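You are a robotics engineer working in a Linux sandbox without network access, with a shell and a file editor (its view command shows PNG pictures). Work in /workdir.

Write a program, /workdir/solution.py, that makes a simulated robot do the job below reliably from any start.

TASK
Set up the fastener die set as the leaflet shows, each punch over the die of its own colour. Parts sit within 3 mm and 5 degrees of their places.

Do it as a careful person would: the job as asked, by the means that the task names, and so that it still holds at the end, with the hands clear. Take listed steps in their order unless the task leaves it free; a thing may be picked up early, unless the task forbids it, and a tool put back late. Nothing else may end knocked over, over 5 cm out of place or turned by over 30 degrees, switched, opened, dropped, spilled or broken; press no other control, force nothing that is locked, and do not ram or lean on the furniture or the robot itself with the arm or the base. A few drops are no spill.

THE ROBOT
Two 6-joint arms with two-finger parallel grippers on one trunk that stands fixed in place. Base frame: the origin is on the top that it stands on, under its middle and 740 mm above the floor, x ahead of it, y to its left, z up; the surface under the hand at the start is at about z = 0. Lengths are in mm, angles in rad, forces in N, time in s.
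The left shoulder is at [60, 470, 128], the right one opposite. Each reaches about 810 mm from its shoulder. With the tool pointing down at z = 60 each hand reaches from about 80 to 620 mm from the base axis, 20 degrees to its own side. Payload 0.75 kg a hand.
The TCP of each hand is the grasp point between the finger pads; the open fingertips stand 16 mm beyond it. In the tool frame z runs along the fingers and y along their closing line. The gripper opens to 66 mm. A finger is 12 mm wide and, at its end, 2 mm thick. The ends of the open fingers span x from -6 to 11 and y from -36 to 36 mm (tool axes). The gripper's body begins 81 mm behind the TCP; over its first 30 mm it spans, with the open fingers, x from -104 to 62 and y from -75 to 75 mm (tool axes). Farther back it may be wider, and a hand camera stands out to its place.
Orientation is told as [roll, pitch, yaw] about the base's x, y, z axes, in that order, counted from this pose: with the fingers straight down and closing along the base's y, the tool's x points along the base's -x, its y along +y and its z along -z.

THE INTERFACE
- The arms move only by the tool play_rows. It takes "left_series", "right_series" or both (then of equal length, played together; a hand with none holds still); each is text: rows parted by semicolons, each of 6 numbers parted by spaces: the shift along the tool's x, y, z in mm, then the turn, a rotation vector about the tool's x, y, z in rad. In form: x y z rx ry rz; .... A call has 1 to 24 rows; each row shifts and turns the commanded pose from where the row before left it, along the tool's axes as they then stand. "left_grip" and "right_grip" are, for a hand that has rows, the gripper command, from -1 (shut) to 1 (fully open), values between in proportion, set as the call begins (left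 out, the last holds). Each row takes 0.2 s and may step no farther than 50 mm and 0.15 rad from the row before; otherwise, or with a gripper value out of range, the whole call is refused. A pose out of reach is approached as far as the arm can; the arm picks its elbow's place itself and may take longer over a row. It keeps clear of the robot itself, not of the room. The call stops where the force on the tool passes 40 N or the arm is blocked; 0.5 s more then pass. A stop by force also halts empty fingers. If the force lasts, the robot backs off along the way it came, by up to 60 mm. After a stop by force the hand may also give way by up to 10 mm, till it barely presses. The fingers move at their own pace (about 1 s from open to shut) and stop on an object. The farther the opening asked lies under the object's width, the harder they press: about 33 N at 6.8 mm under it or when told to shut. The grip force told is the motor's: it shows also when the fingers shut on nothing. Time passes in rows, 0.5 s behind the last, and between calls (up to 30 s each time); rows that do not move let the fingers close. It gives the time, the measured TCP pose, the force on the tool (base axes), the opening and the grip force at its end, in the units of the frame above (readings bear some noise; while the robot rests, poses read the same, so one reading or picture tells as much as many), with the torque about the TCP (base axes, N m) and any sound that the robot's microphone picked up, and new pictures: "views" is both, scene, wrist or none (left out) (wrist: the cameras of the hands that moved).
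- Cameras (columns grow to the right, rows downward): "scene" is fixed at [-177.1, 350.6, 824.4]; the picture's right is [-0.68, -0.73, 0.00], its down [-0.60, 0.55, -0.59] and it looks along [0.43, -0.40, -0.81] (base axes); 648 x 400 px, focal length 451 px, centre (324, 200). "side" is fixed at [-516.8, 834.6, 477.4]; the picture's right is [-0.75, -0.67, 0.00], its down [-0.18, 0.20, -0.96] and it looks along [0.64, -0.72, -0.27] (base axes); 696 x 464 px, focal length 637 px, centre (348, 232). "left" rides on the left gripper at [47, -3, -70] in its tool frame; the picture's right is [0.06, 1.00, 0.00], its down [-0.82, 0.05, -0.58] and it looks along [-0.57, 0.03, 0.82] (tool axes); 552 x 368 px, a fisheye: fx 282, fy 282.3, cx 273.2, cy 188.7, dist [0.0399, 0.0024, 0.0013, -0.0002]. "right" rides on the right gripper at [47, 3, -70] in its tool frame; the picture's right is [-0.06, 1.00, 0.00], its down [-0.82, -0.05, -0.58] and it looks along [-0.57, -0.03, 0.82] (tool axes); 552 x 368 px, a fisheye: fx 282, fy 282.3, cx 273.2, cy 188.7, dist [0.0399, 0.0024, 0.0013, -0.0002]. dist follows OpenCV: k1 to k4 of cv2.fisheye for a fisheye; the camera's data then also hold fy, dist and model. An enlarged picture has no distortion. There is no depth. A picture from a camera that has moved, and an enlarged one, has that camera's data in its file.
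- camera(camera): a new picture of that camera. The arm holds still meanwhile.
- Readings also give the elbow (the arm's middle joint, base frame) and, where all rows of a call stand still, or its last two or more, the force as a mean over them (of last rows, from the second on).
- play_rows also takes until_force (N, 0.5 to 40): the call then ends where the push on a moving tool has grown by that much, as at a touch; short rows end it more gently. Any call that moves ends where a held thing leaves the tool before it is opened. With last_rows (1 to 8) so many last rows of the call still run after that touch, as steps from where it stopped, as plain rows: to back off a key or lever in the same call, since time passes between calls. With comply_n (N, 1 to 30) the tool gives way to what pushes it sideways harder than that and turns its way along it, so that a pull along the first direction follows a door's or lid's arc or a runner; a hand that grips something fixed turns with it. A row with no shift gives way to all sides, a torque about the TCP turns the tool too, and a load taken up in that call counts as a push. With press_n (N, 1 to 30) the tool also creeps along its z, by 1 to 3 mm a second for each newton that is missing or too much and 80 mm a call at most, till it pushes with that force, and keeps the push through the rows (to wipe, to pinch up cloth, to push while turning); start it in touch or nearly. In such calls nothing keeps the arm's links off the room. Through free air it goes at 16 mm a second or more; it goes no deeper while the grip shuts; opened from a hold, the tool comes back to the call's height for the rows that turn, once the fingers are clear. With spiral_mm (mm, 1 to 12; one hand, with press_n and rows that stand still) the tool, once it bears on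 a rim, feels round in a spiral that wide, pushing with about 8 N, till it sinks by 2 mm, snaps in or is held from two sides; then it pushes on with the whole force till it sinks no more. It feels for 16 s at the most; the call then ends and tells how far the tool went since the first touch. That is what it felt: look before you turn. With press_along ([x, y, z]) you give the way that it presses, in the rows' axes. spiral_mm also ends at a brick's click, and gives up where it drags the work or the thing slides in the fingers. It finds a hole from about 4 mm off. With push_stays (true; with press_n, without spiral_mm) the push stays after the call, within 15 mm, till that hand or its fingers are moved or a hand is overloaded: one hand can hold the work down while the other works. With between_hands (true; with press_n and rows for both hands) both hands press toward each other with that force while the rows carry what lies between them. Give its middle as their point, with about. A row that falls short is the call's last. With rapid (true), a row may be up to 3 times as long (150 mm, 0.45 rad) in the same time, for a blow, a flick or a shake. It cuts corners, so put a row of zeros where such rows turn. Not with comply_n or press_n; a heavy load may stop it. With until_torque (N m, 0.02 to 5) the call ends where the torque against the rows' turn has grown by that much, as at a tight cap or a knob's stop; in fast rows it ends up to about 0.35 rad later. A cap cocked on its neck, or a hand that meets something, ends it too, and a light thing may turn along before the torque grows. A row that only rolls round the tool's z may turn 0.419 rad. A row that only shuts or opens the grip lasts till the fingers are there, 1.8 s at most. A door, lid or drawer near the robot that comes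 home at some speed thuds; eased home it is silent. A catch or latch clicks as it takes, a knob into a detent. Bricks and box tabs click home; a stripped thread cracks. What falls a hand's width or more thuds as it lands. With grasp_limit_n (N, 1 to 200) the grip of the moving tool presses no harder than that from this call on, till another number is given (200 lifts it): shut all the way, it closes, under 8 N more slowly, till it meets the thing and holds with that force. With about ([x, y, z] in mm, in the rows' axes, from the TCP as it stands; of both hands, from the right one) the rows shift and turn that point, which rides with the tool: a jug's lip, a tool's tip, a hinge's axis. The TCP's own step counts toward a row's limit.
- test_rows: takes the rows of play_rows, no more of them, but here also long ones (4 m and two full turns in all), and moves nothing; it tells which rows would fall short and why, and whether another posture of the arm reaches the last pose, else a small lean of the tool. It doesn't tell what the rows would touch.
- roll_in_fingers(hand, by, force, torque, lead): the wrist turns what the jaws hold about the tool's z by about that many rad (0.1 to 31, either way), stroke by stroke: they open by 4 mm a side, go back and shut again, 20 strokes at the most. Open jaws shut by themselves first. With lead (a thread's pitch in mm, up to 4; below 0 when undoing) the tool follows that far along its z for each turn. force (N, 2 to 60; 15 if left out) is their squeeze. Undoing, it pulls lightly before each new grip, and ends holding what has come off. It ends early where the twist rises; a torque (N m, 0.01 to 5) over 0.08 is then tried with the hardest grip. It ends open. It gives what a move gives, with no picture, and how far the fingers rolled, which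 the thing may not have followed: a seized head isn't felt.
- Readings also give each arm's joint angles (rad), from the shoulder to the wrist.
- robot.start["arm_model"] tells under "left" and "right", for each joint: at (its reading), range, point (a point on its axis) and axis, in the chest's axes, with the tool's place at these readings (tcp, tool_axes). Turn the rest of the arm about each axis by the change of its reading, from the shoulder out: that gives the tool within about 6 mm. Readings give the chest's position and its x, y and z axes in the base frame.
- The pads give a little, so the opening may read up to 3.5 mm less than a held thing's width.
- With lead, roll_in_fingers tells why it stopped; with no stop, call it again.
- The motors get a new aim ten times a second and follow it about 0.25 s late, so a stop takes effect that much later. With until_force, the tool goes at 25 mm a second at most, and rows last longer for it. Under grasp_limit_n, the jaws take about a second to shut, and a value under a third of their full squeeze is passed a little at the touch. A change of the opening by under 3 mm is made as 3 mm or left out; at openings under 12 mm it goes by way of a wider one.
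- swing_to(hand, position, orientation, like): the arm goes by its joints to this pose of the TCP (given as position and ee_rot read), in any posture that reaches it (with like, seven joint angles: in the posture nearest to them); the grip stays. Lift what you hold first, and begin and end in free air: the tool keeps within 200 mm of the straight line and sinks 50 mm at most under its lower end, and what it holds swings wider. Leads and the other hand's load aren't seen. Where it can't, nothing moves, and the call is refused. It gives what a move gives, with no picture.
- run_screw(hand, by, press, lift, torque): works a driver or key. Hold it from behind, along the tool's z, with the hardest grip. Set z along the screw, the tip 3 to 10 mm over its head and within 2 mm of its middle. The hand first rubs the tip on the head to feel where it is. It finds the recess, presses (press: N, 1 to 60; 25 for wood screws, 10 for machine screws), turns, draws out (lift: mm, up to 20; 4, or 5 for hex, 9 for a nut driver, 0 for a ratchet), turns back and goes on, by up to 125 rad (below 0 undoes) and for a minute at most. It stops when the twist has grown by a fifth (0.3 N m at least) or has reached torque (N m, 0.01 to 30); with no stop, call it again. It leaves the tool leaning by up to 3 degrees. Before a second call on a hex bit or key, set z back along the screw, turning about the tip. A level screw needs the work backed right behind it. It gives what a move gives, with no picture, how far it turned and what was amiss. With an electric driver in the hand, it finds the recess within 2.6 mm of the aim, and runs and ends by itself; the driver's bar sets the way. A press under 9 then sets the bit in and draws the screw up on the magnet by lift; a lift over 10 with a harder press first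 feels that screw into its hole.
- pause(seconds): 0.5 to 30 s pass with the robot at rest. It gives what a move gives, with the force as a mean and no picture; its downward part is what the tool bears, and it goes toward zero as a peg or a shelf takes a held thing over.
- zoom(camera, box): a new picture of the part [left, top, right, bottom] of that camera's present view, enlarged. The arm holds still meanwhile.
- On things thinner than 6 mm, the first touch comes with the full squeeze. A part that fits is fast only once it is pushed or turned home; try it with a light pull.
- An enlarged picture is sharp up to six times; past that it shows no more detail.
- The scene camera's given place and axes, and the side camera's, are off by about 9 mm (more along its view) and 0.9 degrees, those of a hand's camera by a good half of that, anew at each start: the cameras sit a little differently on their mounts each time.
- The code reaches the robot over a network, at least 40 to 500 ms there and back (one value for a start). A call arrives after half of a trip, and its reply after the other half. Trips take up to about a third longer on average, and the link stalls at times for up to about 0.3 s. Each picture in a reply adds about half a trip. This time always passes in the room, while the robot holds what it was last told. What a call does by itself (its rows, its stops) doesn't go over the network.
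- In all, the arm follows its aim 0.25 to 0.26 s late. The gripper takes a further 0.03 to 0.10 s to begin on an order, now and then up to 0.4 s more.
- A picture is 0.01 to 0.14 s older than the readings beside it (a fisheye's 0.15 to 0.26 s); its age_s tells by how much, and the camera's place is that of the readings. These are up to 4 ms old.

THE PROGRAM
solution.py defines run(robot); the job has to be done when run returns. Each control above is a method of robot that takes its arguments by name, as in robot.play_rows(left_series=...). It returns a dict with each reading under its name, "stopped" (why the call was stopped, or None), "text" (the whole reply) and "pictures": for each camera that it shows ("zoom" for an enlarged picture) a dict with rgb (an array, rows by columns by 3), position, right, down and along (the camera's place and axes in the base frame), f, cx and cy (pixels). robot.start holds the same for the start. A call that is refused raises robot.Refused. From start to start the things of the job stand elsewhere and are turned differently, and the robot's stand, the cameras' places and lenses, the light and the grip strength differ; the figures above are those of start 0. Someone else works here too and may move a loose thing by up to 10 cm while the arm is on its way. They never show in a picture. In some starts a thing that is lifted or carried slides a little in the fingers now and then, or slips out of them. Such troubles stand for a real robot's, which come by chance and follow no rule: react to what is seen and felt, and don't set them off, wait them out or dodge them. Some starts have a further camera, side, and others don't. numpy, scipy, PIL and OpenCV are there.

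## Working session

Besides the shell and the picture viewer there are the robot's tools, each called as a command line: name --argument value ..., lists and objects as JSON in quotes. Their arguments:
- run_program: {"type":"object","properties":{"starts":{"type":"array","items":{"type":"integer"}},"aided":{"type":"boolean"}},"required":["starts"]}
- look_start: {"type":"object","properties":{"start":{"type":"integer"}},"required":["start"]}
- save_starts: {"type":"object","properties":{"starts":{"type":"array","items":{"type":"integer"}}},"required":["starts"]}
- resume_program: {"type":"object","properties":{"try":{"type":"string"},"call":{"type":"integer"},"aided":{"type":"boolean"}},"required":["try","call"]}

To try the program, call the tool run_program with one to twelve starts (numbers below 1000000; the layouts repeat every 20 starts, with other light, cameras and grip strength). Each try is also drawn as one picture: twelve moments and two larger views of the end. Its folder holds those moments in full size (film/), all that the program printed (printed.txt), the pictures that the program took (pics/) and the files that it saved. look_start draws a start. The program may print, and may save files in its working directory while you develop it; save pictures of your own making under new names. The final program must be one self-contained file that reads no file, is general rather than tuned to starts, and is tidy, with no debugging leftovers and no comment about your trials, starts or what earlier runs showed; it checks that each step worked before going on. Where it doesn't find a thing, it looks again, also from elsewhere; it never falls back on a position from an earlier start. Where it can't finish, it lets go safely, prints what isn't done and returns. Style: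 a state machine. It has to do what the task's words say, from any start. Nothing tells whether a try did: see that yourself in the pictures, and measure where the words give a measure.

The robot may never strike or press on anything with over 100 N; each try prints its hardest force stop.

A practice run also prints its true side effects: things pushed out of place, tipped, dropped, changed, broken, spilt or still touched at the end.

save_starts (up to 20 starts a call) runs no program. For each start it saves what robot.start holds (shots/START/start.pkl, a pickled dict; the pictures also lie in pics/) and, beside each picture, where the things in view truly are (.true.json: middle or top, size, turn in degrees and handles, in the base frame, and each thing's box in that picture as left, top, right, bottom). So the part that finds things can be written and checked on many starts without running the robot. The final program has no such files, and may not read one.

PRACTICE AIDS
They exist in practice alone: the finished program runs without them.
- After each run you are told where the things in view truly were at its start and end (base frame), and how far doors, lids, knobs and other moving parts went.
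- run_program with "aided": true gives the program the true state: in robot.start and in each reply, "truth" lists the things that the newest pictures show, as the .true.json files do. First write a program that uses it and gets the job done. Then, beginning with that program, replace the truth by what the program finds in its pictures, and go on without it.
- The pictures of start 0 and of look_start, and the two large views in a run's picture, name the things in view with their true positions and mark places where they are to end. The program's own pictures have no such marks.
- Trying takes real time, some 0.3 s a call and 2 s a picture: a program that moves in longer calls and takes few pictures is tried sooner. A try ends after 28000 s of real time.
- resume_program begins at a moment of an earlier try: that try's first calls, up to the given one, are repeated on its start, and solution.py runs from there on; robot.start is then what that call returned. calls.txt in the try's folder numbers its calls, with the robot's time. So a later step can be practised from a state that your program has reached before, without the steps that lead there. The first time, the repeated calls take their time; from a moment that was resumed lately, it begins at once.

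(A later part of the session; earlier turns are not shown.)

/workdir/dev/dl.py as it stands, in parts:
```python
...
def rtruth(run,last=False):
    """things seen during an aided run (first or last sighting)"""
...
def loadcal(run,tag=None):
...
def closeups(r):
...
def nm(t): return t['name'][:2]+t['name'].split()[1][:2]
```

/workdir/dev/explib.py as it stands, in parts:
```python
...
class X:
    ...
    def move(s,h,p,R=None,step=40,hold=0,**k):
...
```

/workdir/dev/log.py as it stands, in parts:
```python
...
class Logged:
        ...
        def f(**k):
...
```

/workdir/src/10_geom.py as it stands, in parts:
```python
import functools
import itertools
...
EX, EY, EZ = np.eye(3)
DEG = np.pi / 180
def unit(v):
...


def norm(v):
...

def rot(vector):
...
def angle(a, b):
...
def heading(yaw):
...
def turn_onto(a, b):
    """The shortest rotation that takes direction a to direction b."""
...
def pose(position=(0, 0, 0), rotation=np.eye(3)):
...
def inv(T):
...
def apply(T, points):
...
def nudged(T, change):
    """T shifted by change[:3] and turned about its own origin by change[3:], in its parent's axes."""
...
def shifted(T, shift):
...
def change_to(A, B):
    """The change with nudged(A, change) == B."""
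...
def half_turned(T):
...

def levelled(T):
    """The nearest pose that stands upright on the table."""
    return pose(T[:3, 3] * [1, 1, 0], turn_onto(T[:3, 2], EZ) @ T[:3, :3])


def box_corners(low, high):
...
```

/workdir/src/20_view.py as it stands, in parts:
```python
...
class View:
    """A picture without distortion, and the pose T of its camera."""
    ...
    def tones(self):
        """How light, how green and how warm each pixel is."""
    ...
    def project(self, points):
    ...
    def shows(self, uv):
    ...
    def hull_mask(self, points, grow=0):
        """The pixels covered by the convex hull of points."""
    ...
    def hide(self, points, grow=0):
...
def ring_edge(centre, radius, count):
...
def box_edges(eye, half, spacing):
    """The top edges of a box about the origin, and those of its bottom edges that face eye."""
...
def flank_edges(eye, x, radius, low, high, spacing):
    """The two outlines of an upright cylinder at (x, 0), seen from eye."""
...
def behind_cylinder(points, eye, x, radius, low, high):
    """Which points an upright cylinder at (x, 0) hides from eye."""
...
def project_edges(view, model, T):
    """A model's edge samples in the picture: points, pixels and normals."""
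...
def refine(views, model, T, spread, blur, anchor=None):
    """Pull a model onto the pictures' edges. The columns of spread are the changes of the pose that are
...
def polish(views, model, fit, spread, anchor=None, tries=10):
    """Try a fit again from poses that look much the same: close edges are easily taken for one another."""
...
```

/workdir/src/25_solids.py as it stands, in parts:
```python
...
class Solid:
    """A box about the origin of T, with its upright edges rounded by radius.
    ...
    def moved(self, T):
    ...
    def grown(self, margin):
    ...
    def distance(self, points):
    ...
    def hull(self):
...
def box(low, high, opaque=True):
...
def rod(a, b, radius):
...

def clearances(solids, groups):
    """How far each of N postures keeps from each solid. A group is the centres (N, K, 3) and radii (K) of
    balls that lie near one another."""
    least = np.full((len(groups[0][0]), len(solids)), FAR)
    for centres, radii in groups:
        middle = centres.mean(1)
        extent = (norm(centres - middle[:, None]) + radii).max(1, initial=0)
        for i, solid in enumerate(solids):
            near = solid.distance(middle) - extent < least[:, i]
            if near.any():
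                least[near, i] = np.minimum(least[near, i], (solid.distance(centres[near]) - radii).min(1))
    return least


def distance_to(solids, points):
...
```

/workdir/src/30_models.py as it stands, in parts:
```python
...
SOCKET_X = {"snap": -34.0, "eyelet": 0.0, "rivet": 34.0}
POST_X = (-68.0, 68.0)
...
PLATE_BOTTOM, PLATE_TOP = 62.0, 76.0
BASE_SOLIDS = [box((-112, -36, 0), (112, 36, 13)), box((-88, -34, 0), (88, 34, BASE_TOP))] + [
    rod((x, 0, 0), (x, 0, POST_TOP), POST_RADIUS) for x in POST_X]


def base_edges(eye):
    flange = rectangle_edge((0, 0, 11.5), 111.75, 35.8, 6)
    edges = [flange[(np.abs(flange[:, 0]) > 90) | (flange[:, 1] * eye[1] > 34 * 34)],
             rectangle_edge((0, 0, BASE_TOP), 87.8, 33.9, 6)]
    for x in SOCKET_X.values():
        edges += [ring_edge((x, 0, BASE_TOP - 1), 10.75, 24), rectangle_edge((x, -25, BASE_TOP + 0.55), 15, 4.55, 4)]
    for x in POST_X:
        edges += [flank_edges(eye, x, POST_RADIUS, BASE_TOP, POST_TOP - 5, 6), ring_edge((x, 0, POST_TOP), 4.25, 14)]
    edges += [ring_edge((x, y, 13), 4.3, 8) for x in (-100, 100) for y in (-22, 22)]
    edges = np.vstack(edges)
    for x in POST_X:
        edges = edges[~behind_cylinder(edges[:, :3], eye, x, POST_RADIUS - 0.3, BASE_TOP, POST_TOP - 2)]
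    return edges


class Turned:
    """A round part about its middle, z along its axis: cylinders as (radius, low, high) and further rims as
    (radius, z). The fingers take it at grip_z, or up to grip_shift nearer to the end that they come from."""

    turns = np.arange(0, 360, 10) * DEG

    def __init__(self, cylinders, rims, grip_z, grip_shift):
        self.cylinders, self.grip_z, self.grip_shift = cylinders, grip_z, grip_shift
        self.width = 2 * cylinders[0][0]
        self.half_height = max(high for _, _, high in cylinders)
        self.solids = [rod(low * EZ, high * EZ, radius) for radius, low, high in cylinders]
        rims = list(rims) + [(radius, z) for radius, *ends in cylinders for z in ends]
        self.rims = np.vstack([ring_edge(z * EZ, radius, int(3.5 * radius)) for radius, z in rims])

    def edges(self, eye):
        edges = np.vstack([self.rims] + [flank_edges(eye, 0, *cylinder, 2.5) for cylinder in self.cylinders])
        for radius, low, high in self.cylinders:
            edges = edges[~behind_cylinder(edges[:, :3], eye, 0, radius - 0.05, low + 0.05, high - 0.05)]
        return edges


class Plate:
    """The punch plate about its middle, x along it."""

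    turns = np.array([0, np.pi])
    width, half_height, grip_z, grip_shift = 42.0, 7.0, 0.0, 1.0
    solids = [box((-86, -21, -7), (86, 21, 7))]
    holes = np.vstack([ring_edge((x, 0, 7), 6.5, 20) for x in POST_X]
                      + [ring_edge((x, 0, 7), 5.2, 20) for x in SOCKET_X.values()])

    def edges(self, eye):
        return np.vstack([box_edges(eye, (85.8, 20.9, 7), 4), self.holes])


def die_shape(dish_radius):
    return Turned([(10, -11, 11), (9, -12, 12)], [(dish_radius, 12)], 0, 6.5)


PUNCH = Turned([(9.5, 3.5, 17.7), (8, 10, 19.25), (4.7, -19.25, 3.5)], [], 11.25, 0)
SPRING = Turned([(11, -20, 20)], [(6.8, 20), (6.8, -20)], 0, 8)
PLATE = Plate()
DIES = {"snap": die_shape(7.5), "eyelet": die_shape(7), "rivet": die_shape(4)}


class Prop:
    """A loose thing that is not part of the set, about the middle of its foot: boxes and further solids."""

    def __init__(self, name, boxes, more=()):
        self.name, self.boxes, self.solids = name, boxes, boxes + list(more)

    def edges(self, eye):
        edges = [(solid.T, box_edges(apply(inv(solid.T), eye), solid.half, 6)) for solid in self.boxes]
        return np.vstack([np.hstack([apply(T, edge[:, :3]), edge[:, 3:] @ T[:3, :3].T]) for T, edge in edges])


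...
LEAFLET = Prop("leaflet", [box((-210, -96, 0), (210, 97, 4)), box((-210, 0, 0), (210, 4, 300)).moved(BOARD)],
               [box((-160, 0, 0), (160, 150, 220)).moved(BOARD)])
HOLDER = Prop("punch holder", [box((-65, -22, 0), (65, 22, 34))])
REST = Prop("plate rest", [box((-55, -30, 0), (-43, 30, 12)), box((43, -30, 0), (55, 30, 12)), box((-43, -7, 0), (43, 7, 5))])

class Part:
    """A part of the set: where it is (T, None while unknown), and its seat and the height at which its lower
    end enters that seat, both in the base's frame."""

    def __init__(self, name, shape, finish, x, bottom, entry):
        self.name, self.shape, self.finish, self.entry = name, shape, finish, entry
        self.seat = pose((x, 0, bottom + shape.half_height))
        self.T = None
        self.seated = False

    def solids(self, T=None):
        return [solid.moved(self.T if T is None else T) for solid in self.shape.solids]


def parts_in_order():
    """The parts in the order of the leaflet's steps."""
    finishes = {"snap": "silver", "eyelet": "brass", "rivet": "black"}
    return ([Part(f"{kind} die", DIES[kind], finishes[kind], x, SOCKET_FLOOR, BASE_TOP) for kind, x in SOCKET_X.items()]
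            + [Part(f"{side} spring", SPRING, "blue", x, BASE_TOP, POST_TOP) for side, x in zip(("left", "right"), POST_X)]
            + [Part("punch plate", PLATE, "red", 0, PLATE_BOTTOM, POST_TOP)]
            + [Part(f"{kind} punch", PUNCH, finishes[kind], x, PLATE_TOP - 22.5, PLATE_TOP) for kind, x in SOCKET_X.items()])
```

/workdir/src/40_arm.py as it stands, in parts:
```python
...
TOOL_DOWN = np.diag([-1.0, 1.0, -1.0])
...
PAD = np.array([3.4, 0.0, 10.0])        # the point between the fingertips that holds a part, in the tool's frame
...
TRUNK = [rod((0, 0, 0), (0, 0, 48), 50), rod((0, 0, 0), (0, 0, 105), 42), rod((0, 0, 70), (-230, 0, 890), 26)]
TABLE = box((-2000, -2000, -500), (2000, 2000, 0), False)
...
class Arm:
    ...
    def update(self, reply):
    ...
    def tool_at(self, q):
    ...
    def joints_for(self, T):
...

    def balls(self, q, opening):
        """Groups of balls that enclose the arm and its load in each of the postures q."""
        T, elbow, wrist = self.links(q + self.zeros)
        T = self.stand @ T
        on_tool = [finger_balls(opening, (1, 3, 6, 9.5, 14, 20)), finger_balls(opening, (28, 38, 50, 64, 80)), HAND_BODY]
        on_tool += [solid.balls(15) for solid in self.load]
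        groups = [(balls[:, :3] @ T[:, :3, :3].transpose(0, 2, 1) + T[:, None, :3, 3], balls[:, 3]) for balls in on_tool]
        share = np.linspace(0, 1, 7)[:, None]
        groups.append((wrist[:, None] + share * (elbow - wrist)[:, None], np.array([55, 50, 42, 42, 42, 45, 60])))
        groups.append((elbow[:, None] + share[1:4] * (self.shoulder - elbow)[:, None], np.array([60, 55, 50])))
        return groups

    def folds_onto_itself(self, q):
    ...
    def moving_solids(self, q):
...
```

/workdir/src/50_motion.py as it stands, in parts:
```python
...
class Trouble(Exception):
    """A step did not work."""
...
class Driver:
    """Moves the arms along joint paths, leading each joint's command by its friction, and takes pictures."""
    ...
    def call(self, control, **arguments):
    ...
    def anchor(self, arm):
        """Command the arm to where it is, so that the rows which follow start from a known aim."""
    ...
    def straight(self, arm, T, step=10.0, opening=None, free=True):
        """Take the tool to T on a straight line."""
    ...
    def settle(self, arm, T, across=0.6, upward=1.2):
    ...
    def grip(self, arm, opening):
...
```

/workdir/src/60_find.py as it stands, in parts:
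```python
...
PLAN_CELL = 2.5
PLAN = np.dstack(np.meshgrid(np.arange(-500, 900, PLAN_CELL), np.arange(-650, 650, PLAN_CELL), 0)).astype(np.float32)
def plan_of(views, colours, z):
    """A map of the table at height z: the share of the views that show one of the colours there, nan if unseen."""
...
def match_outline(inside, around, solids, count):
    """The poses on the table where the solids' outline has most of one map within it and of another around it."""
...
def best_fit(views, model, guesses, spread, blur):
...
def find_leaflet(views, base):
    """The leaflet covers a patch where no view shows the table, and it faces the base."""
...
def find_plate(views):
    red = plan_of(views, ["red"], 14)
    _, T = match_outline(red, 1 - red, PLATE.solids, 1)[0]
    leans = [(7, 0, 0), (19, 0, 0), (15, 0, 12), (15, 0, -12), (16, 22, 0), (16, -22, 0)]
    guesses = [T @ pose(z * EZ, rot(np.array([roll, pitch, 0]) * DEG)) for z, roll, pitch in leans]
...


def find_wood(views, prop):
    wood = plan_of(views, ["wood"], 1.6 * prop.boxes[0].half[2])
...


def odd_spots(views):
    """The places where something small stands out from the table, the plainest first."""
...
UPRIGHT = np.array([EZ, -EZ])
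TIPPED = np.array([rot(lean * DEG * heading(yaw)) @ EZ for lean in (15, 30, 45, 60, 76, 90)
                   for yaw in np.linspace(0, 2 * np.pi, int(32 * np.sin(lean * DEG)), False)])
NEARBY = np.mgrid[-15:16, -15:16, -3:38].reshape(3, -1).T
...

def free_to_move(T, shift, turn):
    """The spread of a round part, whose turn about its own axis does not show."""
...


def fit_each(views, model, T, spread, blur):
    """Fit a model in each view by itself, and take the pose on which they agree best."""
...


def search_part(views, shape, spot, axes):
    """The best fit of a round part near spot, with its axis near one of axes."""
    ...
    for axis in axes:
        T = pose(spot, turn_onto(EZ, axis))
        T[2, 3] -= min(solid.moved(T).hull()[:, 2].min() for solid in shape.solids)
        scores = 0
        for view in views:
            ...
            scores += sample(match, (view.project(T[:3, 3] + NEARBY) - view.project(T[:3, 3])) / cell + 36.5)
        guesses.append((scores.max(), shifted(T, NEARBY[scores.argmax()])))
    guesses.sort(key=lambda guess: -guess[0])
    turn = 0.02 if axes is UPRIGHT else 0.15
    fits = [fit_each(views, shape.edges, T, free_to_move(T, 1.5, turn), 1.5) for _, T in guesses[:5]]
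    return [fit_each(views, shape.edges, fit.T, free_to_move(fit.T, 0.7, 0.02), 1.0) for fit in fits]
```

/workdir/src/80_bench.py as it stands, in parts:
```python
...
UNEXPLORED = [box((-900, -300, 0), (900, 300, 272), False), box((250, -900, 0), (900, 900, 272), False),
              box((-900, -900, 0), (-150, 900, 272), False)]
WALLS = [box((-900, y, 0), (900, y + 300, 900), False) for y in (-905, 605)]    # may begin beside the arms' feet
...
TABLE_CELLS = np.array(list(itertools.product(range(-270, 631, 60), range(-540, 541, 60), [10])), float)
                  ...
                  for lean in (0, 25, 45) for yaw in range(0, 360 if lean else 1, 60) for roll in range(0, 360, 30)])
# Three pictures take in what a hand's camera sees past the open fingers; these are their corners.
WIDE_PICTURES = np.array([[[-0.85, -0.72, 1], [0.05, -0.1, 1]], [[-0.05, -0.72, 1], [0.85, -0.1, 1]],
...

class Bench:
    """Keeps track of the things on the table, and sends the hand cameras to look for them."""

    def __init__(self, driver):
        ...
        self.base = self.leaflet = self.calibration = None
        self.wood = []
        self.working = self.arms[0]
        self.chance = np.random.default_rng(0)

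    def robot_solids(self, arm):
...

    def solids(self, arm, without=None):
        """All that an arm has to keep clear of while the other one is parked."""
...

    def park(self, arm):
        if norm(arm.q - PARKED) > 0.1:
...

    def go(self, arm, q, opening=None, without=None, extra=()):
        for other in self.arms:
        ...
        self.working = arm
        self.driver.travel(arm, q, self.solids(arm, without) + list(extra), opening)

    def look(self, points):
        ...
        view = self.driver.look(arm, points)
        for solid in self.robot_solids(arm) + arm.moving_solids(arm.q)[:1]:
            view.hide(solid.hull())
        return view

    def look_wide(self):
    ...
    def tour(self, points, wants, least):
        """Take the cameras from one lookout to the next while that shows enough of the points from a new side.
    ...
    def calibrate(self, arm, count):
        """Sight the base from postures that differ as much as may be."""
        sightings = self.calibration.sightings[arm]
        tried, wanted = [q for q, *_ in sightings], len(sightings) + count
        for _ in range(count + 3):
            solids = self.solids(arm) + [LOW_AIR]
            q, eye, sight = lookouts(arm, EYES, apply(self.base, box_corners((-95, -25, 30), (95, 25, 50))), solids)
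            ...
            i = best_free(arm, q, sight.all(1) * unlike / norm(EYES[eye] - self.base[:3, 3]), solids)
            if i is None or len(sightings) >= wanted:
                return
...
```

View /workdir/tmp/a.png

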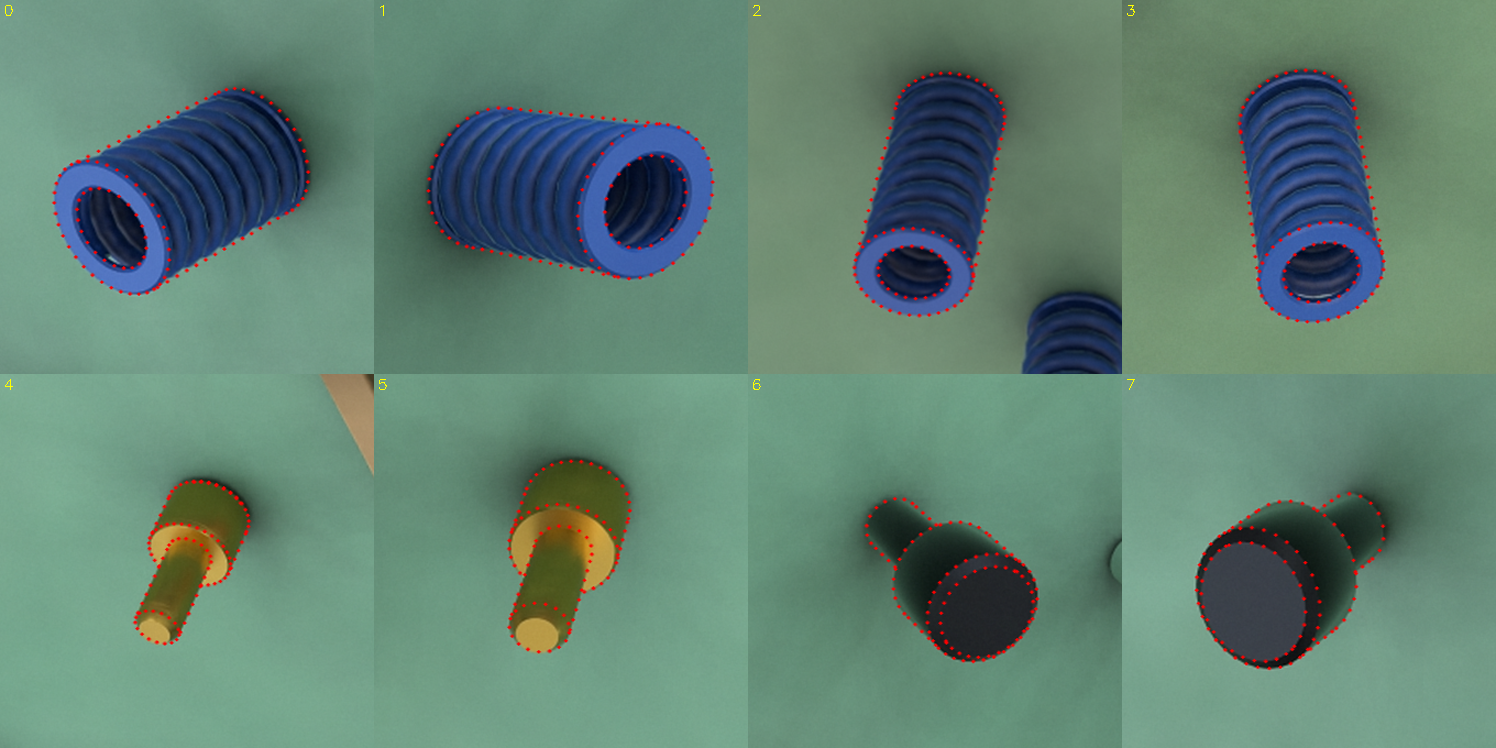

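```bash
cd /workdir && python - <<'E'
s=open('/workdir/src/30_models.py').read()
s=s.replace("PUNCH = Turned([(9.5, 3.5, 17.7), (8, 10, 19.25), (4.7, -19.25, 3.5)], [], 11.25, 0)","PUNCH = Turned([(9.5, 4.25, 17.7), (8, 10, 19.25), (5, -17.2, 4.25), (3.5, -19.25, -17)], [], 11.25, 0)")
s=s.replace("SPRING = Turned([(11, -20, 20)], [(6.8, 20), (6.8, -20)], 0, 8)","SPRING = Turned([(10.85, -20, 20)], [(6.55, 20), (6.55, -20)], 0, 8)")
s=s.replace("PLATE_TOP - 22.5","PLATE_TOP - 23.5").replace("7), 6.5, 20)","7), 6.3, 20)").replace("7), 5.2, 20)","7), 5.15, 20)").replace("(85.8, 20.9, 7)","(86, 21, 6.8)")
s=s.replace('''def die_shape(dish_radius):
    return Turned([(10, -11, 11), (9, -12, 12)], [(dish_radius, 12)], 0, 6.5)''','''def die_shape(*dish_radii):
    return Turned([(10, -11, 11), (9, -12, 12)], [(radius, 12) for radius in dish_radii], 0, 6.5)''')
s=s.replace('DIES = {','PLAIN_DIE = die_shape()\nDIES = {')
open('/workdir/src/30_models.py','w').write(s)
s=open('/workdir/src/60_find.py').read()
s=s.replace('''        guesses.append((scores.max(), shifted(T, NEARBY[scores.argmax()])))
''','''        for k in {scores.argmax(), np.argmax(scores * (NEARBY[:, 2] ** 2 < 2))}:
            guesses.append((scores[k], shifted(T, NEARBY[k])))
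''')
s=s.replace('''for _, T in guesses[:5]]
    return [fit_each(views, shape.edges, fit.T, free_to_move(fit.T, 0.7, 0.02), 1.0) for fit in fits]
''','''for _, T in guesses[:8]]
    T = max(fits, key=lambda fit: fit.support).T
    for blur in (1.2, 0.8):
        fit = fit_each(views, shape.edges, T, free_to_move(T, 0.7, turn / 3), blur)
        T = fit.T
    return fit


def finish_of(views, solids):
    """The finish that a part shows within its outline."""
    looks = []
    for view in views:
        inside = np.any([view.hull_mask(solid.grown(-0.7).hull()) for solid in solids], axis=0) & (view.hidden == 0)
        if inside.sum() > 200:
            light, _, warm = (view.tones[inside] - view.table_tones).mean(0)
            looks.append((light, warm))
    return np.array(looks)
''')
open('/workdir/src/60_find.py','w').write(s)
E
cat > tmp/t.py <<'E'
exec(open('dev/dl.py').read())
for s in (231,239,233,226,234):
    r=f'runs/011_start{s}'; b,VV,E=closeups(r); small=[t for t in rtruth(r) if max(t['size'])<45]; t0=time.time(); F=[]
    for V,spot in list(zip(VV,E['spots']))[1:]:
        if not V: continue
        t=min(small,key=lambda t:norm(spot[:2]-t['centre'][:2])); d=norm(spot[:2]-t['centre'][:2]); o=[]
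        fs=[(search_part(V[:3],sh,spot,UPRIGHT),sh) for sh in (PLAIN_DIE,PUNCH,SPRING)]; f,sh=max(fs,key=lambda x:x[0].support)
        if d>22: F.append(round(f.support,2)); continue
        L=finish_of(V[:3],[so.moved(f.T) for so in sh.solids])
        print(nm(t),len(V),*['%.2f'%x[0].support for x in fs],'dz%.1f'%(f.T[2,3]-t['centre'][2]),'L',*L[:,0].round(1),'W',*L[:,1].round(2))
    print(*F)
E
python tmp/t.py | sort
```

```text
0.16 0.55 0.15 0.14 0.13 0.17 0.35 0.35 0.37 0.17
0.17 0.13 0.14 0.16 0.32 0.32 0.36 0.19
0.19 0.17 0.35 0.37 0.37 0.16
0.38 0.16 0.34 0.26 0.38 0.2 0.3 0.53 0.21 0.38 0.38 0.36
0.8 0.13 0.14 0.15 0.18 0.33 0.3 0.35 0.16
disp 2 0.50 0.37 0.72 dz-1.7 L -0.6 -0.6 W -0.36 -0.35
disp 3 0.45 0.40 0.70 dz-1.9 L -0.6 -0.6 -0.4 W -0.33 -0.33 -0.34
disp 3 0.47 0.43 0.68 dz-1.6 L -0.5 -0.6 -0.7 W -0.39 -0.36 -0.32
disp 4 0.45 0.39 0.74 dz-2.2 L -0.6 -0.6 -0.6 W -0.36 -0.35 -0.33
disp 4 0.45 0.40 0.72 dz-1.4 L -0.5 -0.6 -0.7 W -0.31 -0.3 -0.29
disp 4 0.45 0.43 0.74 dz-1.3 L -0.6 -0.7 -0.6 W -0.31 -0.29 -0.3
disp 4 0.47 0.42 0.65 dz-1.0 L -0.6 -0.5 -0.5 W -0.31 -0.37 -0.34
disp 4 0.50 0.42 0.65 dz-0.9 L -0.7 -0.4 -0.5 W -0.31 -0.37 -0.35
disp 4 0.52 0.44 0.70 dz-2.1 L -0.6 -0.4 -0.5 W -0.32 -0.36 -0.37
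disp 5 0.48 0.43 0.71 dz-2.0 L -0.6 -0.6 -0.5 W -0.35 -0.33 -0.32
eydi 2 0.79 0.29 0.23 dz-0.4 L -0.3 -0.3 W 0.39 0.39
eydi 3 0.81 0.28 0.28 dz-0.6 L -0.3 -0.4 -0.3 W 0.38 0.47 0.39
eydi 4 0.80 0.32 0.22 dz-0.6 L -0.4 -0.4 -0.2 W 0.4 0.4 0.42
eydi 4 0.81 0.28 0.18 dz0.3 L -0.4 -0.3 -0.5 W 0.43 0.37 0.37
eydi 4 0.84 0.26 0.19 dz0.0 L -0.3 -0.4 -0.4 W 0.38 0.42 0.38
eypu 3 0.37 0.83 0.29 dz-0.0 L -0.2 0.0 -0.1 W 0.42 0.36 0.36
eypu 4 0.32 0.69 0.19 dz0.1 L -0.3 -0.5 -0.4 W 0.43 0.45 0.41
eypu 4 0.33 0.82 0.19 dz-0.1 L -0.4 -0.3 0.0 W 0.36 0.36 0.34
eypu 4 0.37 0.82 0.28 dz-0.1 L -0.2 0.0 -0.1 W 0.42 0.35 0.36
eypu 5 0.27 0.82 0.17 dz0.6 L -0.1 -0.4 -0.1 W 0.33 0.35 0.33
eypu 5 0.29 0.72 0.15 dz-0.5 L -0.2 -0.1 -0.2 W 0.37 0.35 0.35
ridi 3 0.74 0.36 0.26 dz-1.0 L -1.0 -1.0 -0.9 W -0.02 -0.02 -0.03
ridi 4 0.77 0.23 0.19 dz0.1 L -1.0 -0.9 -1.0 W -0.01 -0.02 -0.01
ridi 4 0.80 0.27 0.19 dz-0.6 L -0.9 -0.8 -1.0 W -0.01 -0.0 -0.02
ridi 4 0.84 0.24 0.19 dz-0.1 L -1.0 -0.9 -1.1 W 0.01 0.01 -0.0
ridi 5 0.79 0.29 0.22 dz-0.6 L -1.0 -1.1 -0.8 W 0.0 -0.0 0.0
ripu 3 0.29 0.76 0.17 dz0.2 L -1.1 -0.8 -0.8 W -0.01 -0.01 -0.01
ripu 3 0.29 0.84 0.19 dz0.3 L -0.9 -0.9 -0.8 W 0.01 0.02 -0.0
ripu 3 0.31 0.79 0.18 dz-0.2 L -0.8 -0.8 -0.7 W 0.0 0.01 -0.0
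ripu 4 0.27 0.73 0.17 dz-0.9 L -0.8 -1.0 -0.8 W -0.0 -0.01 -0.0
ripu 4 0.37 0.75 0.28 dz0.1 L -0.6 -0.7 -0.8 W -0.02 -0.02 -0.02
sndi 3 0.84 0.26 0.23 dz-0.7 L 0.2 0.1 0.2 W 0.01 -0.0 0.01
sndi 4 0.80 0.20 0.16 dz0.4 L 0.1 0.1 -0.1 W 0.01 0.01 -0.0
sndi 4 0.81 0.24 0.23 dz-0.5 L 0.0 0.0 0.3 W 0.0 0.01 0.02
sndi 4 0.83 0.21 0.17 dz0.2 L 0.0 0.0 -0.0 W 0.01 0.01 0.01
sndi 5 0.85 0.26 0.18 dz0.3 L 0.0 0.1 -0.1 W 0.02 0.03 0.01
snpu 2 0.35 0.80 0.27 dz0.3 L 0.1 0.0 W -0.01 0.04
snpu 3 0.26 0.78 0.16 dz0.2 L 0.2 -0.1 0.0 W 0.04 0.01 -0.0
snpu 3 0.26 0.81 0.14 dz0.7 L 0.2 0.2 0.1 W 0.04 0.03 0.01
snpu 3 0.27 0.80 0.17 dz0.2 L -0.1 -0.0 0.2 W 0.01 0.01 0.01
snpu 5 0.27 0.81 0.16 dz-0.2 L 0.2 0.1 0.1 W 0.07 0.09 0.04
```

```bash
cd /workdir && cat > tmp/t.py <<'E'
exec(open('dev/dl.py').read())
D=[]
for s in (231,239,233,234):
    r=f'runs/011_start{s}'; b,VV,E=closeups(r); small=[t for t in rtruth(r) if max(t['size'])<45]
    for V,spot in list(zip(VV,E['spots']))[1:9]:
        t=min(small,key=lambda t:norm(spot[:2]-t['centre'][:2]))
        if nm(t)=='disp':
            T=search_part(V,SPRING,spot,UPRIGHT[:1]).T; T[2,3]=20; D.append([V,T,spot])
View.tones=functools.cached_property(View.tones.fget.__wrapped__); View.tones.__set_name__(View,'tones')
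def tune(data,make,p):
    def sc(p,keep=False):
        m=make(**p); o=[]
        for d in data:
            f=fit_each(d[0],m.edges,d[1],free_to_move(d[1],1,.01),.8); o.append(f.support)
            if keep: d[1]=f.T
        return np.mean(o)
    best=sc(p)
    for st in (.3,.15,.07,.07):
        for k in p:
            for sg in(1,-1):
                while (v:=sc({**p,k:p[k]+sg*st}))>best+1e-4: best=v; p={**p,k:p[k]+sg*st}
        sc(p,True); best=sc(p)
    print(round(best,3),{k:round(v,2) for k,v in p.items()},[round(float(d[1][2,3]),1) for d in data]); return make(**p)
S=tune(D,lambda r,h,i,c,t:Turned([(r,h-t,h),(r,-h,t-h),(c,t-h-.2,h-t+.2)],[(i,h)],0,0),dict(r=10.95,h=20,i=6.5,c=10.5,t=1))
print([(round(f.support,2),round(float(f.T[2,3]),1)) for f in (search_part(V[:3],S,spot,UPRIGHT[:1]) for V,T,spot in D)])
E
python tmp/t.py
```

```text
0.81 {'r': 10.8, 'h': 19.56, 'i': 6.5, 'c': 10.35, 't': 0.93} [20.3, 19.7, 20.1, 19.9, 19.6, 19.6, 19.9, 19.7]
[(np.float64(0.82), 20.0), (np.float64(0.83), 19.8), (np.float64(0.76), 20.2), (np.float64(0.78), 19.9), (np.float64(0.83), 19.3), (np.float64(0.8), 19.6), (np.float64(0.75), 19.4), (np.float64(0.72), 19.3)]
```

```bash
cd /workdir && python - <<'E'
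s=open('/workdir/src/30_models.py').read()
i=s.index('class Turned'); j=s.index('class Prop')
s=s[:i]+'''class Turned:
    """A round part about its middle, z along its axis: cylinders as (radius, low, high) and further rims as
    (radius, z). The fingers take it at grip_z, or up to grip_shift nearer to the end that they come from."""

    turns = np.array([pose(rotation=rot(turn * DEG * EZ)) for turn in range(0, 360, 10)])      # leave it the same
    rolls = [0]

    def __init__(self, cylinders, rims, grip_z, grip_shift, reversible=False):
        self.cylinders, self.grip_z, self.grip_shift, self.reversible = cylinders, grip_z, grip_shift, reversible
        self.width = 2 * cylinders[0][0]
        self.half_height = max(high for _, _, high in cylinders)
        self.solids = [rod(low * EZ, high * EZ, radius) for radius, low, high in cylinders]
        rims = list(rims) + [(radius, z) for radius, *ends in cylinders for z in ends]
        self.rims = np.vstack([ring_edge(z * EZ, radius, int(3.5 * radius)) for radius, z in rims])

    def edges(self, eye):
        edges = np.vstack([self.rims] + [flank_edges(eye, 0, *cylinder, 2.5) for cylinder in self.cylinders])
        for radius, low, high in self.cylinders:
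            edges = edges[~behind_cylinder(edges[:, :3], eye, 0, radius - 0.05, low + 0.05, high - 0.05)]
        return edges

    @staticmethod
    def spread(T, shift, turn):
        """The changes of pose that show: a turn about its own axis does not."""
        spread = np.zeros((6, 5))
        spread[:3, :3], spread[3:, 3:] = shift * np.eye(3), turn * T[:3, :2]
        return spread


class Plate:
    """The punch plate about its middle, x along it. The hand may roll a little about x to get into a gap."""

    turns = np.array([pose(), half_turned(pose())])
    rolls = np.array([0, -5, 5, -9, 9]) * DEG
    width, half_height, grip_z, grip_shift, reversible = 42.0, 7.0, 0.0, 1.5, True
    solids = [box((-86, -21, -7), (86, 21, 7))]
    holes = np.vstack([ring_edge((x, 0, 6.8), 6.3, 20) for x in POST_X]
                      + [ring_edge((x, 0, 6.8), 5.15, 20) for x in SOCKET_X.values()])

    def edges(self, eye):
        return np.vstack([box_edges(eye, (86, 21, 6.8), 4), self.holes])

    @staticmethod
    def spread(T, shift, turn):
        spread = np.zeros((6, 6))
        spread[:3, :3], spread[3:, 3:] = shift * np.eye(3), turn * T[:3, :3]
        return spread


def die_shape(*dish_radii):
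    return Turned([(10, -11, 11), (9, -12, 12)], [(radius, 12) for radius in dish_radii], 0, 6.5)


PUNCH = Turned([(9.5, 4.25, 17.7), (8, 10, 19.25), (5, -17.2, 4.25), (3.5, -19.25, -17)], [], 11.25, 1.5)
SPRING = Turned([(10.8, 18.7, 19.7), (10.8, -19.7, -18.7), (10.35, -18.9, 18.9)], [(6.5, 19.7), (6.5, -19.7)], 0, 8, True)
PLATE = Plate()
PLAIN_DIE = die_shape()
DIES = {"snap": die_shape(7.5), "eyelet": die_shape(7), "rivet": die_shape(4)}
FINISHES = {"silver": (0.05, 0.02), "black": (-0.9, 0), "brass": (-0.3, 0.38), "blue": (-0.55, -0.34)}    # light, warm


def resting(shape, place, axis):
    """The pose of a part that touches the table at place, with its axis along axis."""
    T = pose(place, turn_onto(EZ, axis))
    return shifted(T, -min(solid.moved(T).hull()[:, 2].min() for solid in shape.solids) * EZ)


'''+s[j:]
i=s.index('class Part:'); j=s.index('def parts_in_order')
s=s[:i]+'''class Part:
    """A part of the set: where it is (T, None while unknown), its seat in the base's frame, and how far it
    slides from where it enters that seat."""

    def __init__(self, name, shape, finish, x, bottom, entry):
        self.name, self.shape, self.finish = name, shape, finish
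        self.seat, self.depth = pose((x, 0, bottom + shape.half_height)), entry - bottom
        self.T = None
        self.seated = False

    def solids(self, T=None):
        return placed(self.shape.solids, self.T if T is None else T)

    def matches(self, T, seat):
        """Whether the part at T is well within what is allowed of a seat."""
        ends = [(x, 0, 0) for x in POST_X] if self.shape is PLATE else [(0, 0, 0)]
        off = norm(apply(T, ends)[:, None] - apply(seat, ends)).min(1).max()
        return off < 2.2 and angle(T[:3, 2], seat[:3, 2]) < 4.5 * DEG


'''+s[j:]
s=s.replace('''

def base_edges''','''
WORK_ZONE = box((-88, -32, 0), (88, 32, 120))      # no loose part may be here while the set is put together


def base_edges''',1).replace("for x in POST_X]\n\nWORK_ZONE","for x in POST_X]\nWORK_ZONE")
open('/workdir/src/30_models.py','w').write(s)

s=open('/workdir/src/25_solids.py').read()
s=s.replace('''def clearances''','''def placed(solids, T):
    return [solid.moved(T) for solid in solids]


def clearances''')
s+='''def unhidden(model, T, solids):
    """A model at about T without the edges that lie in or behind the solids."""
    solids = placed([solid for solid in solids if solid.opaque and solid.distance(T[:3, 3]) < 130], inv(T))

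    def edges(eye):
        edges = model(eye)
        rays = edges[:, :3] + np.r_[1, 2:110:4][:, None, None] * unit(eye - edges[:, :3])
        return edges[distance_to(solids, rays).min(0) > -0.2]

    remembered = functools.cache(lambda *eye: edges(np.array(eye)))
    return (lambda eye: remembered(*np.round(eye / 4) * 4)) if solids else model


'''
open('/workdir/src/25_solids.py','w').write(s)

s=open('/workdir/src/10_geom.py').read()
s=s.replace('''def levelled''','''def upended(T):
    return T @ np.diag([1.0, -1, -1, 1])


def levelled''').replace("import functools","import enum\nimport functools")
open('/workdir/src/10_geom.py','w').write(s)

s=open('/workdir/src/60_find.py').read()
i=s.index('def free_to_move'); j=s.index('def fit_each')
s=s[:i]+s[j:]
s=s.replace("free_to_move(","shape.spread(")
s=s.replace('''        T = pose(spot, turn_onto(EZ, axis))
        T[2, 3] -= min(solid.moved(T).hull()[:, 2].min() for solid in shape.solids)
''','''        T = resting(shape, spot, axis)
''')
i=s.index('def finish_of')
s=s[:i]+'''def finish_of(views, solids):
    """The finish that a part shows within its outline."""
    tones = []
    for view in views:
        inside = np.any([view.hull_mask(solid.hull()) for solid in solids], axis=0) & (view.hidden == 0)
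        tones.append(view.tones[inside] - view.table_tones)
    light, _, warm = np.vstack(tones).mean(0)
    return min(FINISHES, key=lambda name: np.hypot(0.4 * (light - FINISHES[name][0]), warm - FINISHES[name][1]))


def recognise(views, spot, parts, axes):
    """Which of the small parts, if any, the views show near spot: (support, part, pose)."""
    fits = {shape: search_part(views, shape, spot, axes) for shape in (PLAIN_DIE, PUNCH, SPRING)}
    shape, fit = max(fits.items(), key=lambda item: item[1].support)
    if fit.support < 0.55 or fit.seen < 0.3:
        return None
    finish = finish_of(views, placed(shape.solids, fit.T))
    for part in parts:
        if part.finish == finish and part.shape is shape:
            return fit.support, part, fit.T
        if part.finish == finish and shape is PLAIN_DIE and part.shape in DIES.values():
            return fit.support, part, max((fit.T, upended(fit.T)), key=lambda T: dish_evidence(views, part.shape, T))
    return None


def dish_evidence(views, shape, T):
    """How plainly the views show a die's working end at the +z end of T; below zero if that end is bare."""
    evidence = 0.0
    for view in views:
        fit = refine([view], PLAIN_DIE.edges, T, shape.spread(T, 1, 0.01), 1.2)
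        if unit(view.T[:3, 3] - T[:3, 3]) @ T[:3, 2] > 0.25 and fit.seen > 0.8:
            dish = refine([view], lambda eye: shape.rims[norm(shape.rims[:, :2]) < 8], fit.T, shape.spread(T, 0.1, 0.001), 0.3)
            evidence += dish.support - 0.25
    return evidence


'''
old=s[s.index("    _, T = match_outline(red"):s.index("def find_wood")]
s=s.replace(old,'''    leans = [pose(z * EZ, rot(np.array([roll, pitch, 0]) * DEG))
             for z, roll, pitch in [(7, 0, 0), (19, 0, 0), (15, 0, 12), (15, 0, -12), (16, 22, 0), (16, -22, 0)]]
    return max((best_fit(views, PLATE.edges, [T @ lean for lean in leans], PLATE.spread(T, 8, 0.25), 5)
                for _, T in match_outline(np.nan_to_num(red), 1 - red, PLATE.solids, 2)), key=lambda fit: fit.support)


''')
open('/workdir/src/60_find.py','w').write(s)

s=open('/workdir/src/80_bench.py').read()
s=s.replace('''        self.wood = []
''','''        self.wood = {}
        self.beyond = []        # the room past the table's edges
        self.bare = np.zeros((0, 3))        # places where the table was seen to be free
''')
old=s[s.index("    def solids(self, arm"):s.index("    def park")]
s=s.replace(old,'''    def things(self, without=None):
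        """The solids of all that is known to be on the table."""
        known = [(BASE_SOLIDS, self.base), (LEAFLET.solids, self.leaflet)] + [(prop.solids, T) for prop, T in self.wood.items()]
        known += [(part.shape.solids, part.T) for part in self.parts if part is not without]
        return [solid for solids, T in known if T is not None for solid in placed(solids, T)]

    def solids(self, arm, without=None):
        """All that an arm has to keep clear of while the other one is parked."""
        unknown = UNEXPLORED if self.leaflet is None else self.beyond
        return [TABLE] + WALLS + unknown + self.robot_solids(arm) + self.things(without)

''')
s=s.replace('''    def go(self, arm, q, opening=None, without=None, extra=()):''','''    def go(self, arm, q, opening=None, extra=()):''').replace("self.solids(arm, without) + list(extra), opening","self.solids(arm) + list(extra), opening")
s=s.rstrip()+'''

    def survey(self, around=None):
        """Wide views of the whole table, or of the surroundings of a point."""
        wants = np.ones(len(TABLE_CELLS)) if around is None else np.exp(-(norm((TABLE_CELLS - around)[:, :2]) / 150) ** 2)
        least = (0.035 if around is None else 0.12) * wants.sum()
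        return [view for _ in self.tour(TABLE_CELLS, wants, least) for view in self.look_wide()]

    def map_table(self, views):
        """Find the leaflet, the table's edges and its free places."""
        fit = find_leaflet(views, self.base)
        if fit.support < 0.33:
            raise Trouble("the leaflet was not found")
        self.leaflet = fit.T
        hide(views, placed(LEAFLET.solids, self.leaflet))
        room = PLAN_CELL * cv2.distanceTransform(np.uint8(plan_of(views, ["green"], 0) > 0.5), cv2.DIST_L2, 5)
        self.bare = PLAN[::8, ::8][room[::8, ::8] > 50]
        table = apply(inv(self.base), PLAN[room > 25])
        middle, half = (table.max(0) + table.min(0)) / 2, np.ptp(table, axis=0) / 2
        self.beyond = [Solid(self.base @ pose(middle + side * (half + 1070)), (1000, 1000, 272), opaque=False)
                       for side in (EX, -EX, EY, -EY)]

    def close_ups(self, points, outlines):
        """Enlarged views of each outline, from up to three sides."""
        views, wants = [[] for _ in points], np.ones(len(points))
        for shown in self.tour(np.array(points), wants, 0.1):
            for k in shown[wants[shown] > 0]:
                view = self.look(outlines[k])
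                if view.shows(view.project(points[k])):
                    views[k].append(view)
                    wants[k] = len(views[k]) < 3
        return views

    def find_parts(self, views):
        """Look for the parts whose place is unknown: in the wide views first, then closely where those show something."""
        hide(views, placed(LEAFLET.solids, self.leaflet))
        plate = next(part for part in self.parts if part.shape is PLATE)
        if plate.T is None and (fit := find_plate(views)).support > 0.45:
            plate.T = fit.T
        hide(views, [] if plate.T is None else plate.solids())
        for prop in (HOLDER, REST):
            if (fit := find_wood(views, prop)).support > 0.42:
                self.wood[prop] = levelled(fit.T)
                hide(views, placed(prop.solids, fit.T))
        hide(views, self.things())
        missing = lambda: [part for part in self.parts if part.T is None and part is not plate]
        spots = odd_spots(views)
        on_base = list(apply(self.base, [(x, 0, 30) for x in (-100, *SOCKET_X.values(), 100)]))
        for group in (spots[:len(missing()) + 1], on_base + spots[len(missing()) + 1:14]):
            if not missing() or not group:
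                continue
            sights = list(zip(self.close_ups(group, [spot + 32 * STAR for spot in group]), group))
            for axes, least in ((UPRIGHT, 0.66), (ANY_WAY, 0.55)):
                for close, spot in sights:
                    if close and missing() and self.part_at(spot) is None:
                        support, part, T = recognise(close, spot, missing(), axes) or (0, None, None)
                        if support > least and self.part_at(T[:3, 3]) is None:
                            part.T = T

    def part_at(self, point):
        return next((part for part in self.parts if part.T is not None and norm((part.T[:3, 3] - point)[:2]) < 13
                     and abs(part.T[2, 3] - point[2]) < 25), None)

    def outline(self, part, T, margin):
        return np.vstack([solid.grown(margin).hull() for solid in part.solids(T)])

    def sight(self, part, T, shift, turn):
        """Fit a part that should be at T, give or take shift and turn, in a new picture from the working hand."""
        view = self.look(self.outline(part, T, 6 + shift))
        model, spread = unhidden(part.shape.edges, T, self.things(part)), part.shape.spread(T, shift, turn)
        guesses = [T] + [nudged(T, 0.7 * spread @ noise) for noise in self.chance.normal(size=(12, spread.shape[1]))]
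        fits = [refine([view], model, guess, spread, 2.5 if k else 1.2, T) for k, guess in enumerate(guesses)]
        return polish([view], model, max(fits, key=lambda fit: fit.score), spread, T)

    def sight_seat(self, part):
        """The seat of the part in the hand, as that hand's camera sees it now."""
        arm, seat = self.working, self.base @ part.seat
        view = self.look(apply(self.base, box_corners((-100, -40, 22), (100, 40, 22))))
        hide([view], [solid.grown(1) for solid in placed(arm.load, arm.tool)])
        spread = [1.0] * 3 + [0.008] * 3
        if part.shape is PUNCH:
            plate = next(other for other in self.parts if other.shape is PLATE)
            T, model, covers = self.base @ plate.seat, PLATE.edges, self.things(plate)
        else:
            T, model, covers = self.base, base_edges, self.things(part)[len(BASE_SOLIDS):]
        model = unhidden(model, T, covers)
        fit = max((refine([view], model, T, spread, blur) for blur in (1, 2, 3.5)), key=lambda fit: fit.score)
        return fit.T @ inv(T) @ seat if fit.support > 0.45 else seat


'''
s=s.replace('''class Bench:''','''def hide(views, solids):
    for view, solid in itertools.product(views, solids):
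        view.hide(solid.hull(), 2)


class Bench:''')
s=s.replace('''        for solid in self.robot_solids(arm) + arm.moving_solids(arm.q)[:1]:
            view.hide(solid.hull())
''','''        hide([view], self.robot_solids(arm) + arm.moving_solids(arm.q)[:1])
''')
s=s.replace("# Three pictures take","STAR = np.vstack([np.eye(3), -np.eye(3)])\n# Three pictures take")
open('/workdir/src/80_bench.py','w').write(s)
s=open('/workdir/src/60_find.py').read()
s=s.replace('''TIPPED = np.array([rot(lean * DEG * heading(yaw)) @ EZ for lean in (15, 30, 45, 60, 76, 90)
                   for yaw in np.linspace(0, 2 * np.pi, int(32 * np.sin(lean * DEG)), False)])''','''ANY_WAY = np.array([rot(lean * DEG * heading(yaw)) @ EZ for lean in (0, 15, 30, 45, 60, 76, 90, 110, 135, 180)
                    for yaw in np.linspace(0, 2 * np.pi, 1 + int(31 * np.sin(lean * DEG)), False)])''')
open('/workdir/src/60_find.py','w').write(s)
E
cat > src/85_plan.py <<'E'
# ---------------------------------------------------------------- choosing how to hold and move a part

LIFT = 45.0         # how far the hand rises over a place where it takes or leaves a part
HOVER = 25.0        # how far a part waits over the mouth of its seat
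GAPS = (16.0, 10.0, 6.0)        # how much wider than a part the fingers may open


@functools.cache
def holds_of(shape):
    """Poses of the tool in a part's frame: closing along y, and tilted about y by any angle."""
    holds = []
    for roll, tilt in itertools.product(shape.rolls, np.arange(-180, 180, 5) * DEG):
        R = rot(roll * EX) @ rot(tilt * EY) @ TOOL_DOWN
        height = shape.grip_z + shape.grip_shift * np.cos(tilt) + abs(roll) * shape.width / 2
        holds.append(pose(height * EZ - R @ PAD, R))
    return np.array(holds)


class Grasp:
    """An arm at a part: the part's pose T, the tool's pose in the part's frame, the fingers' opening around it,
    and the straight way up from there."""

    def __init__(self, arm, T, hold, opening, rise):
        self.arm, self.T, self.hold, self.opening = arm, T, hold, opening
        self.up = unit(EZ - T[:3, 1] * T[2, 1])
        self.rise = rise

    def tool(self, height=0.0):
        return shifted(self.T @ self.hold, height * self.up)


class Station:
    """A pose at which a part is taken up or put down, with what each hold costs each arm there."""

    def __init__(self, bench, part, T, rise=LIFT, holds=None, arms=None):
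        self.shape, self.T, self.rise = part.shape, T, rise
        self.holds = holds_of(part.shape) if holds is None else holds
        self.costs = {arm: self.weigh(arm, bench.solids(arm, part)) for arm in arms or bench.arms}
        self.least = np.array([costs.min((1, 2)) for costs in self.costs.values()])

    def weigh(self, arm, solids):
        """The cost of each hold, turn of the part and gap: low if upright, roomy and easy on the joints."""
        parts = np.tile(self.T @ self.shape.turns, (len(self.holds), 1, 1))
        tools = np.tile(parts @ np.repeat(self.holds, len(self.shape.turns), 0), (3, 1, 1, 1))
        across = parts[:, :3, 1]
        tools[..., :3, 3] += np.array([0, 0.4, 1])[:, None, None] * self.rise * unit(EZ - across * across[:, 2:])
        q = arm.joints_for(tools)
        slack, lean = arm.slack(q).min(0), np.arccos(np.clip(-tools[0, :, 2, 2], -1, 1))
        end_on = (unit((tools[0] @ arm.mount)[:, :3, 3] - self.T[:3, 3]) @ self.T[:3, 2]) ** 40     # hard to see a lean
        effort = (0.6 * lean ** 2 + 4 * np.abs(tools[0, :, 2, 1]) + 0.05 / np.maximum(slack + 0.01, 0.01)
                  + 0.3 * end_on * (self.shape is not PLATE) + 0.03 * np.abs(q[0, :, 3:6:2]).sum(1))
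        costs = np.full((len(parts), len(GAPS)), np.inf)
        left = np.nonzero((slack > 0.02) & (lean < 1.35) & (np.abs(across[:, 2]) < 0.55)
                          & (np.abs(q[2] - q[0]).max(1) < 0.8))[0]
        left = left[~arm.folds_onto_itself(q[0, left]) & ~arm.folds_onto_itself(q[2, left])]
        for k, gap in reversed(list(enumerate(GAPS))):
            if len(left):
                room = np.min([clearances(solids, arm.balls(level[left], self.shape.width + gap, False)) for level in q], 0)
                crowding = (3 / np.maximum(room.clip(None, 15) + 0.5, 0.1) - 3 / 15.5)
                costs[left, k] = np.where(room.min(1) > 0.3, effort[left] + 0.25 * k ** 2 + norm(crowding), np.inf)
                left = left[room.min(1) > 0.3]
        return costs.reshape(len(self.holds), -1, len(GAPS))

    def grasp(self, arm, hold):
        turn, gap = np.unravel_index(self.costs[arm][hold].argmin(), self.costs[arm].shape[1:])
        return Grasp(arm, self.T @ self.shape.turns[turn], self.holds[hold], self.shape.width + GAPS[gap], self.rise)


def seat_station(bench, part, holds=None, arms=None):
    return Station(bench, part, bench.base @ part.seat, part.depth + HOVER, holds, arms)


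def table_stations(bench, part, near, upright, holds=None, arms=None):
    """Stations at free places of the table, spread out from a point; the part stands there or lies."""
    places = bench.bare[distance_to(bench.things(part) + TRUNK, bench.bare) > (110 if part.shape is PLATE else 55)]
    reach = np.array([norm(places - arm.shoulder * [1, 1, 0]) for arm in arms or bench.arms])
    order = np.argsort(norm(places - near) + reach.max(0))
    chosen = []
    for place in places[order[((reach > 230) & (reach < 560)).any(0)[order]]]:
        if len(chosen) < 6 and all(norm(place - other) > 90 for other in chosen):
            chosen.append(place)
    if part.shape is PLATE:
        poses = [pose(place + 7 * EZ, rot(yaw * DEG * EZ)) for place in chosen for yaw in (0, 45, 90, 135)]
    else:
        axes = [EZ] + ([] if upright else [heading(yaw * DEG) for yaw in range(0, 360, 60)])
        poses = [resting(part.shape, place, axis) for place in chosen for axis in axes]
    return [Station(bench, part, T, LIFT, holds, arms) for T in poses]


def first_move(starts, stops, goals):
    """The cheapest chain of up to three moves from one of the starts by way of stops to one of the goals:
    its cost, and the grasp and the station with which its first move begins and ends."""
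    onward = {goal: 0.0 for goal in goals}
    for _ in range(2):
        onward.update({stop: min(3 + (stop.least + other.least).min() + cost for other, cost in onward.items())
                       for stop in stops})
    cost, start, end = min((((start.least + end.least).min() + onward[end], start, end) for start in starts for end in onward),
                           key=lambda chain: chain[0], default=(np.inf, None, None))
    if not np.isfinite(cost):
        return np.inf, None, None
    arm, hold = np.unravel_index((start.least + end.least).argmin(), start.least.shape)
    return cost, start.grasp(list(start.costs)[arm], hold), end


def pick_stations(bench, part):
    ways = [part.T, upended(part.T)] if part.shape.reversible else [part.T]
    return [Station(bench, part, T) for T in ways if T[2, 2] > -0.5 or len(ways) == 1]


def plan_seating(bench, part):
    """The first move toward a part's seat, (grasp, station), where no station stands for the seat itself.
    The part goes by way of the table if it has to be turned over or to change hands."""
    starts, seat = pick_stations(bench, part), seat_station(bench, part)
    cost, grasp, end = first_move(starts, [], [seat])
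    if cost > 6 and np.isfinite(seat.least.min() + min(start.least.min() for start in starts)):
        upright = max(start.T[2, 2] for start in starts) > 0.9
        cost, grasp, end = first_move(starts, table_stations(bench, part, bench.base[:3, 3], upright), [seat])
    return grasp, None if end is seat else end


def plan_clearing(bench, part):
    """A move that takes a part out of the way, to a place from where it is easy to seat."""
    starts, seat = pick_stations(bench, part), seat_station(bench, part)
    stops = table_stations(bench, part, bench.base[:3, 3], max(start.T[2, 2] for start in starts) > 0.9)
    moves = [(first_move(starts, [], [stop]), min((stop.least + seat.least).min(), 9)) for stop in stops]
    return min(moves, key=lambda move: move[0][0] + move[1])[0][1:] if moves else (None, None)


E
cat > src/90_job.py <<'E'
# ---------------------------------------------------------------- the job, as a state machine

State = enum.Enum("State", "START FIND_BASE CALIBRATE SURVEY FIND_PARTS CHOOSE APPROACH GRASP CARRY INSERT "
                           "SET_DOWN RELEASE VERIFY RECOVER FINISH DONE")
MOST_SETBACKS = 30
MOST_MOVES = 40


class Job:
    """Each state has a method of its name, which does that step, checks it and returns the next state.
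    A step that did not work raises Trouble and leads to RECOVER."""

    def __init__(self, robot):
        self.driver = Driver(robot)
        self.bench = Bench(self.driver)
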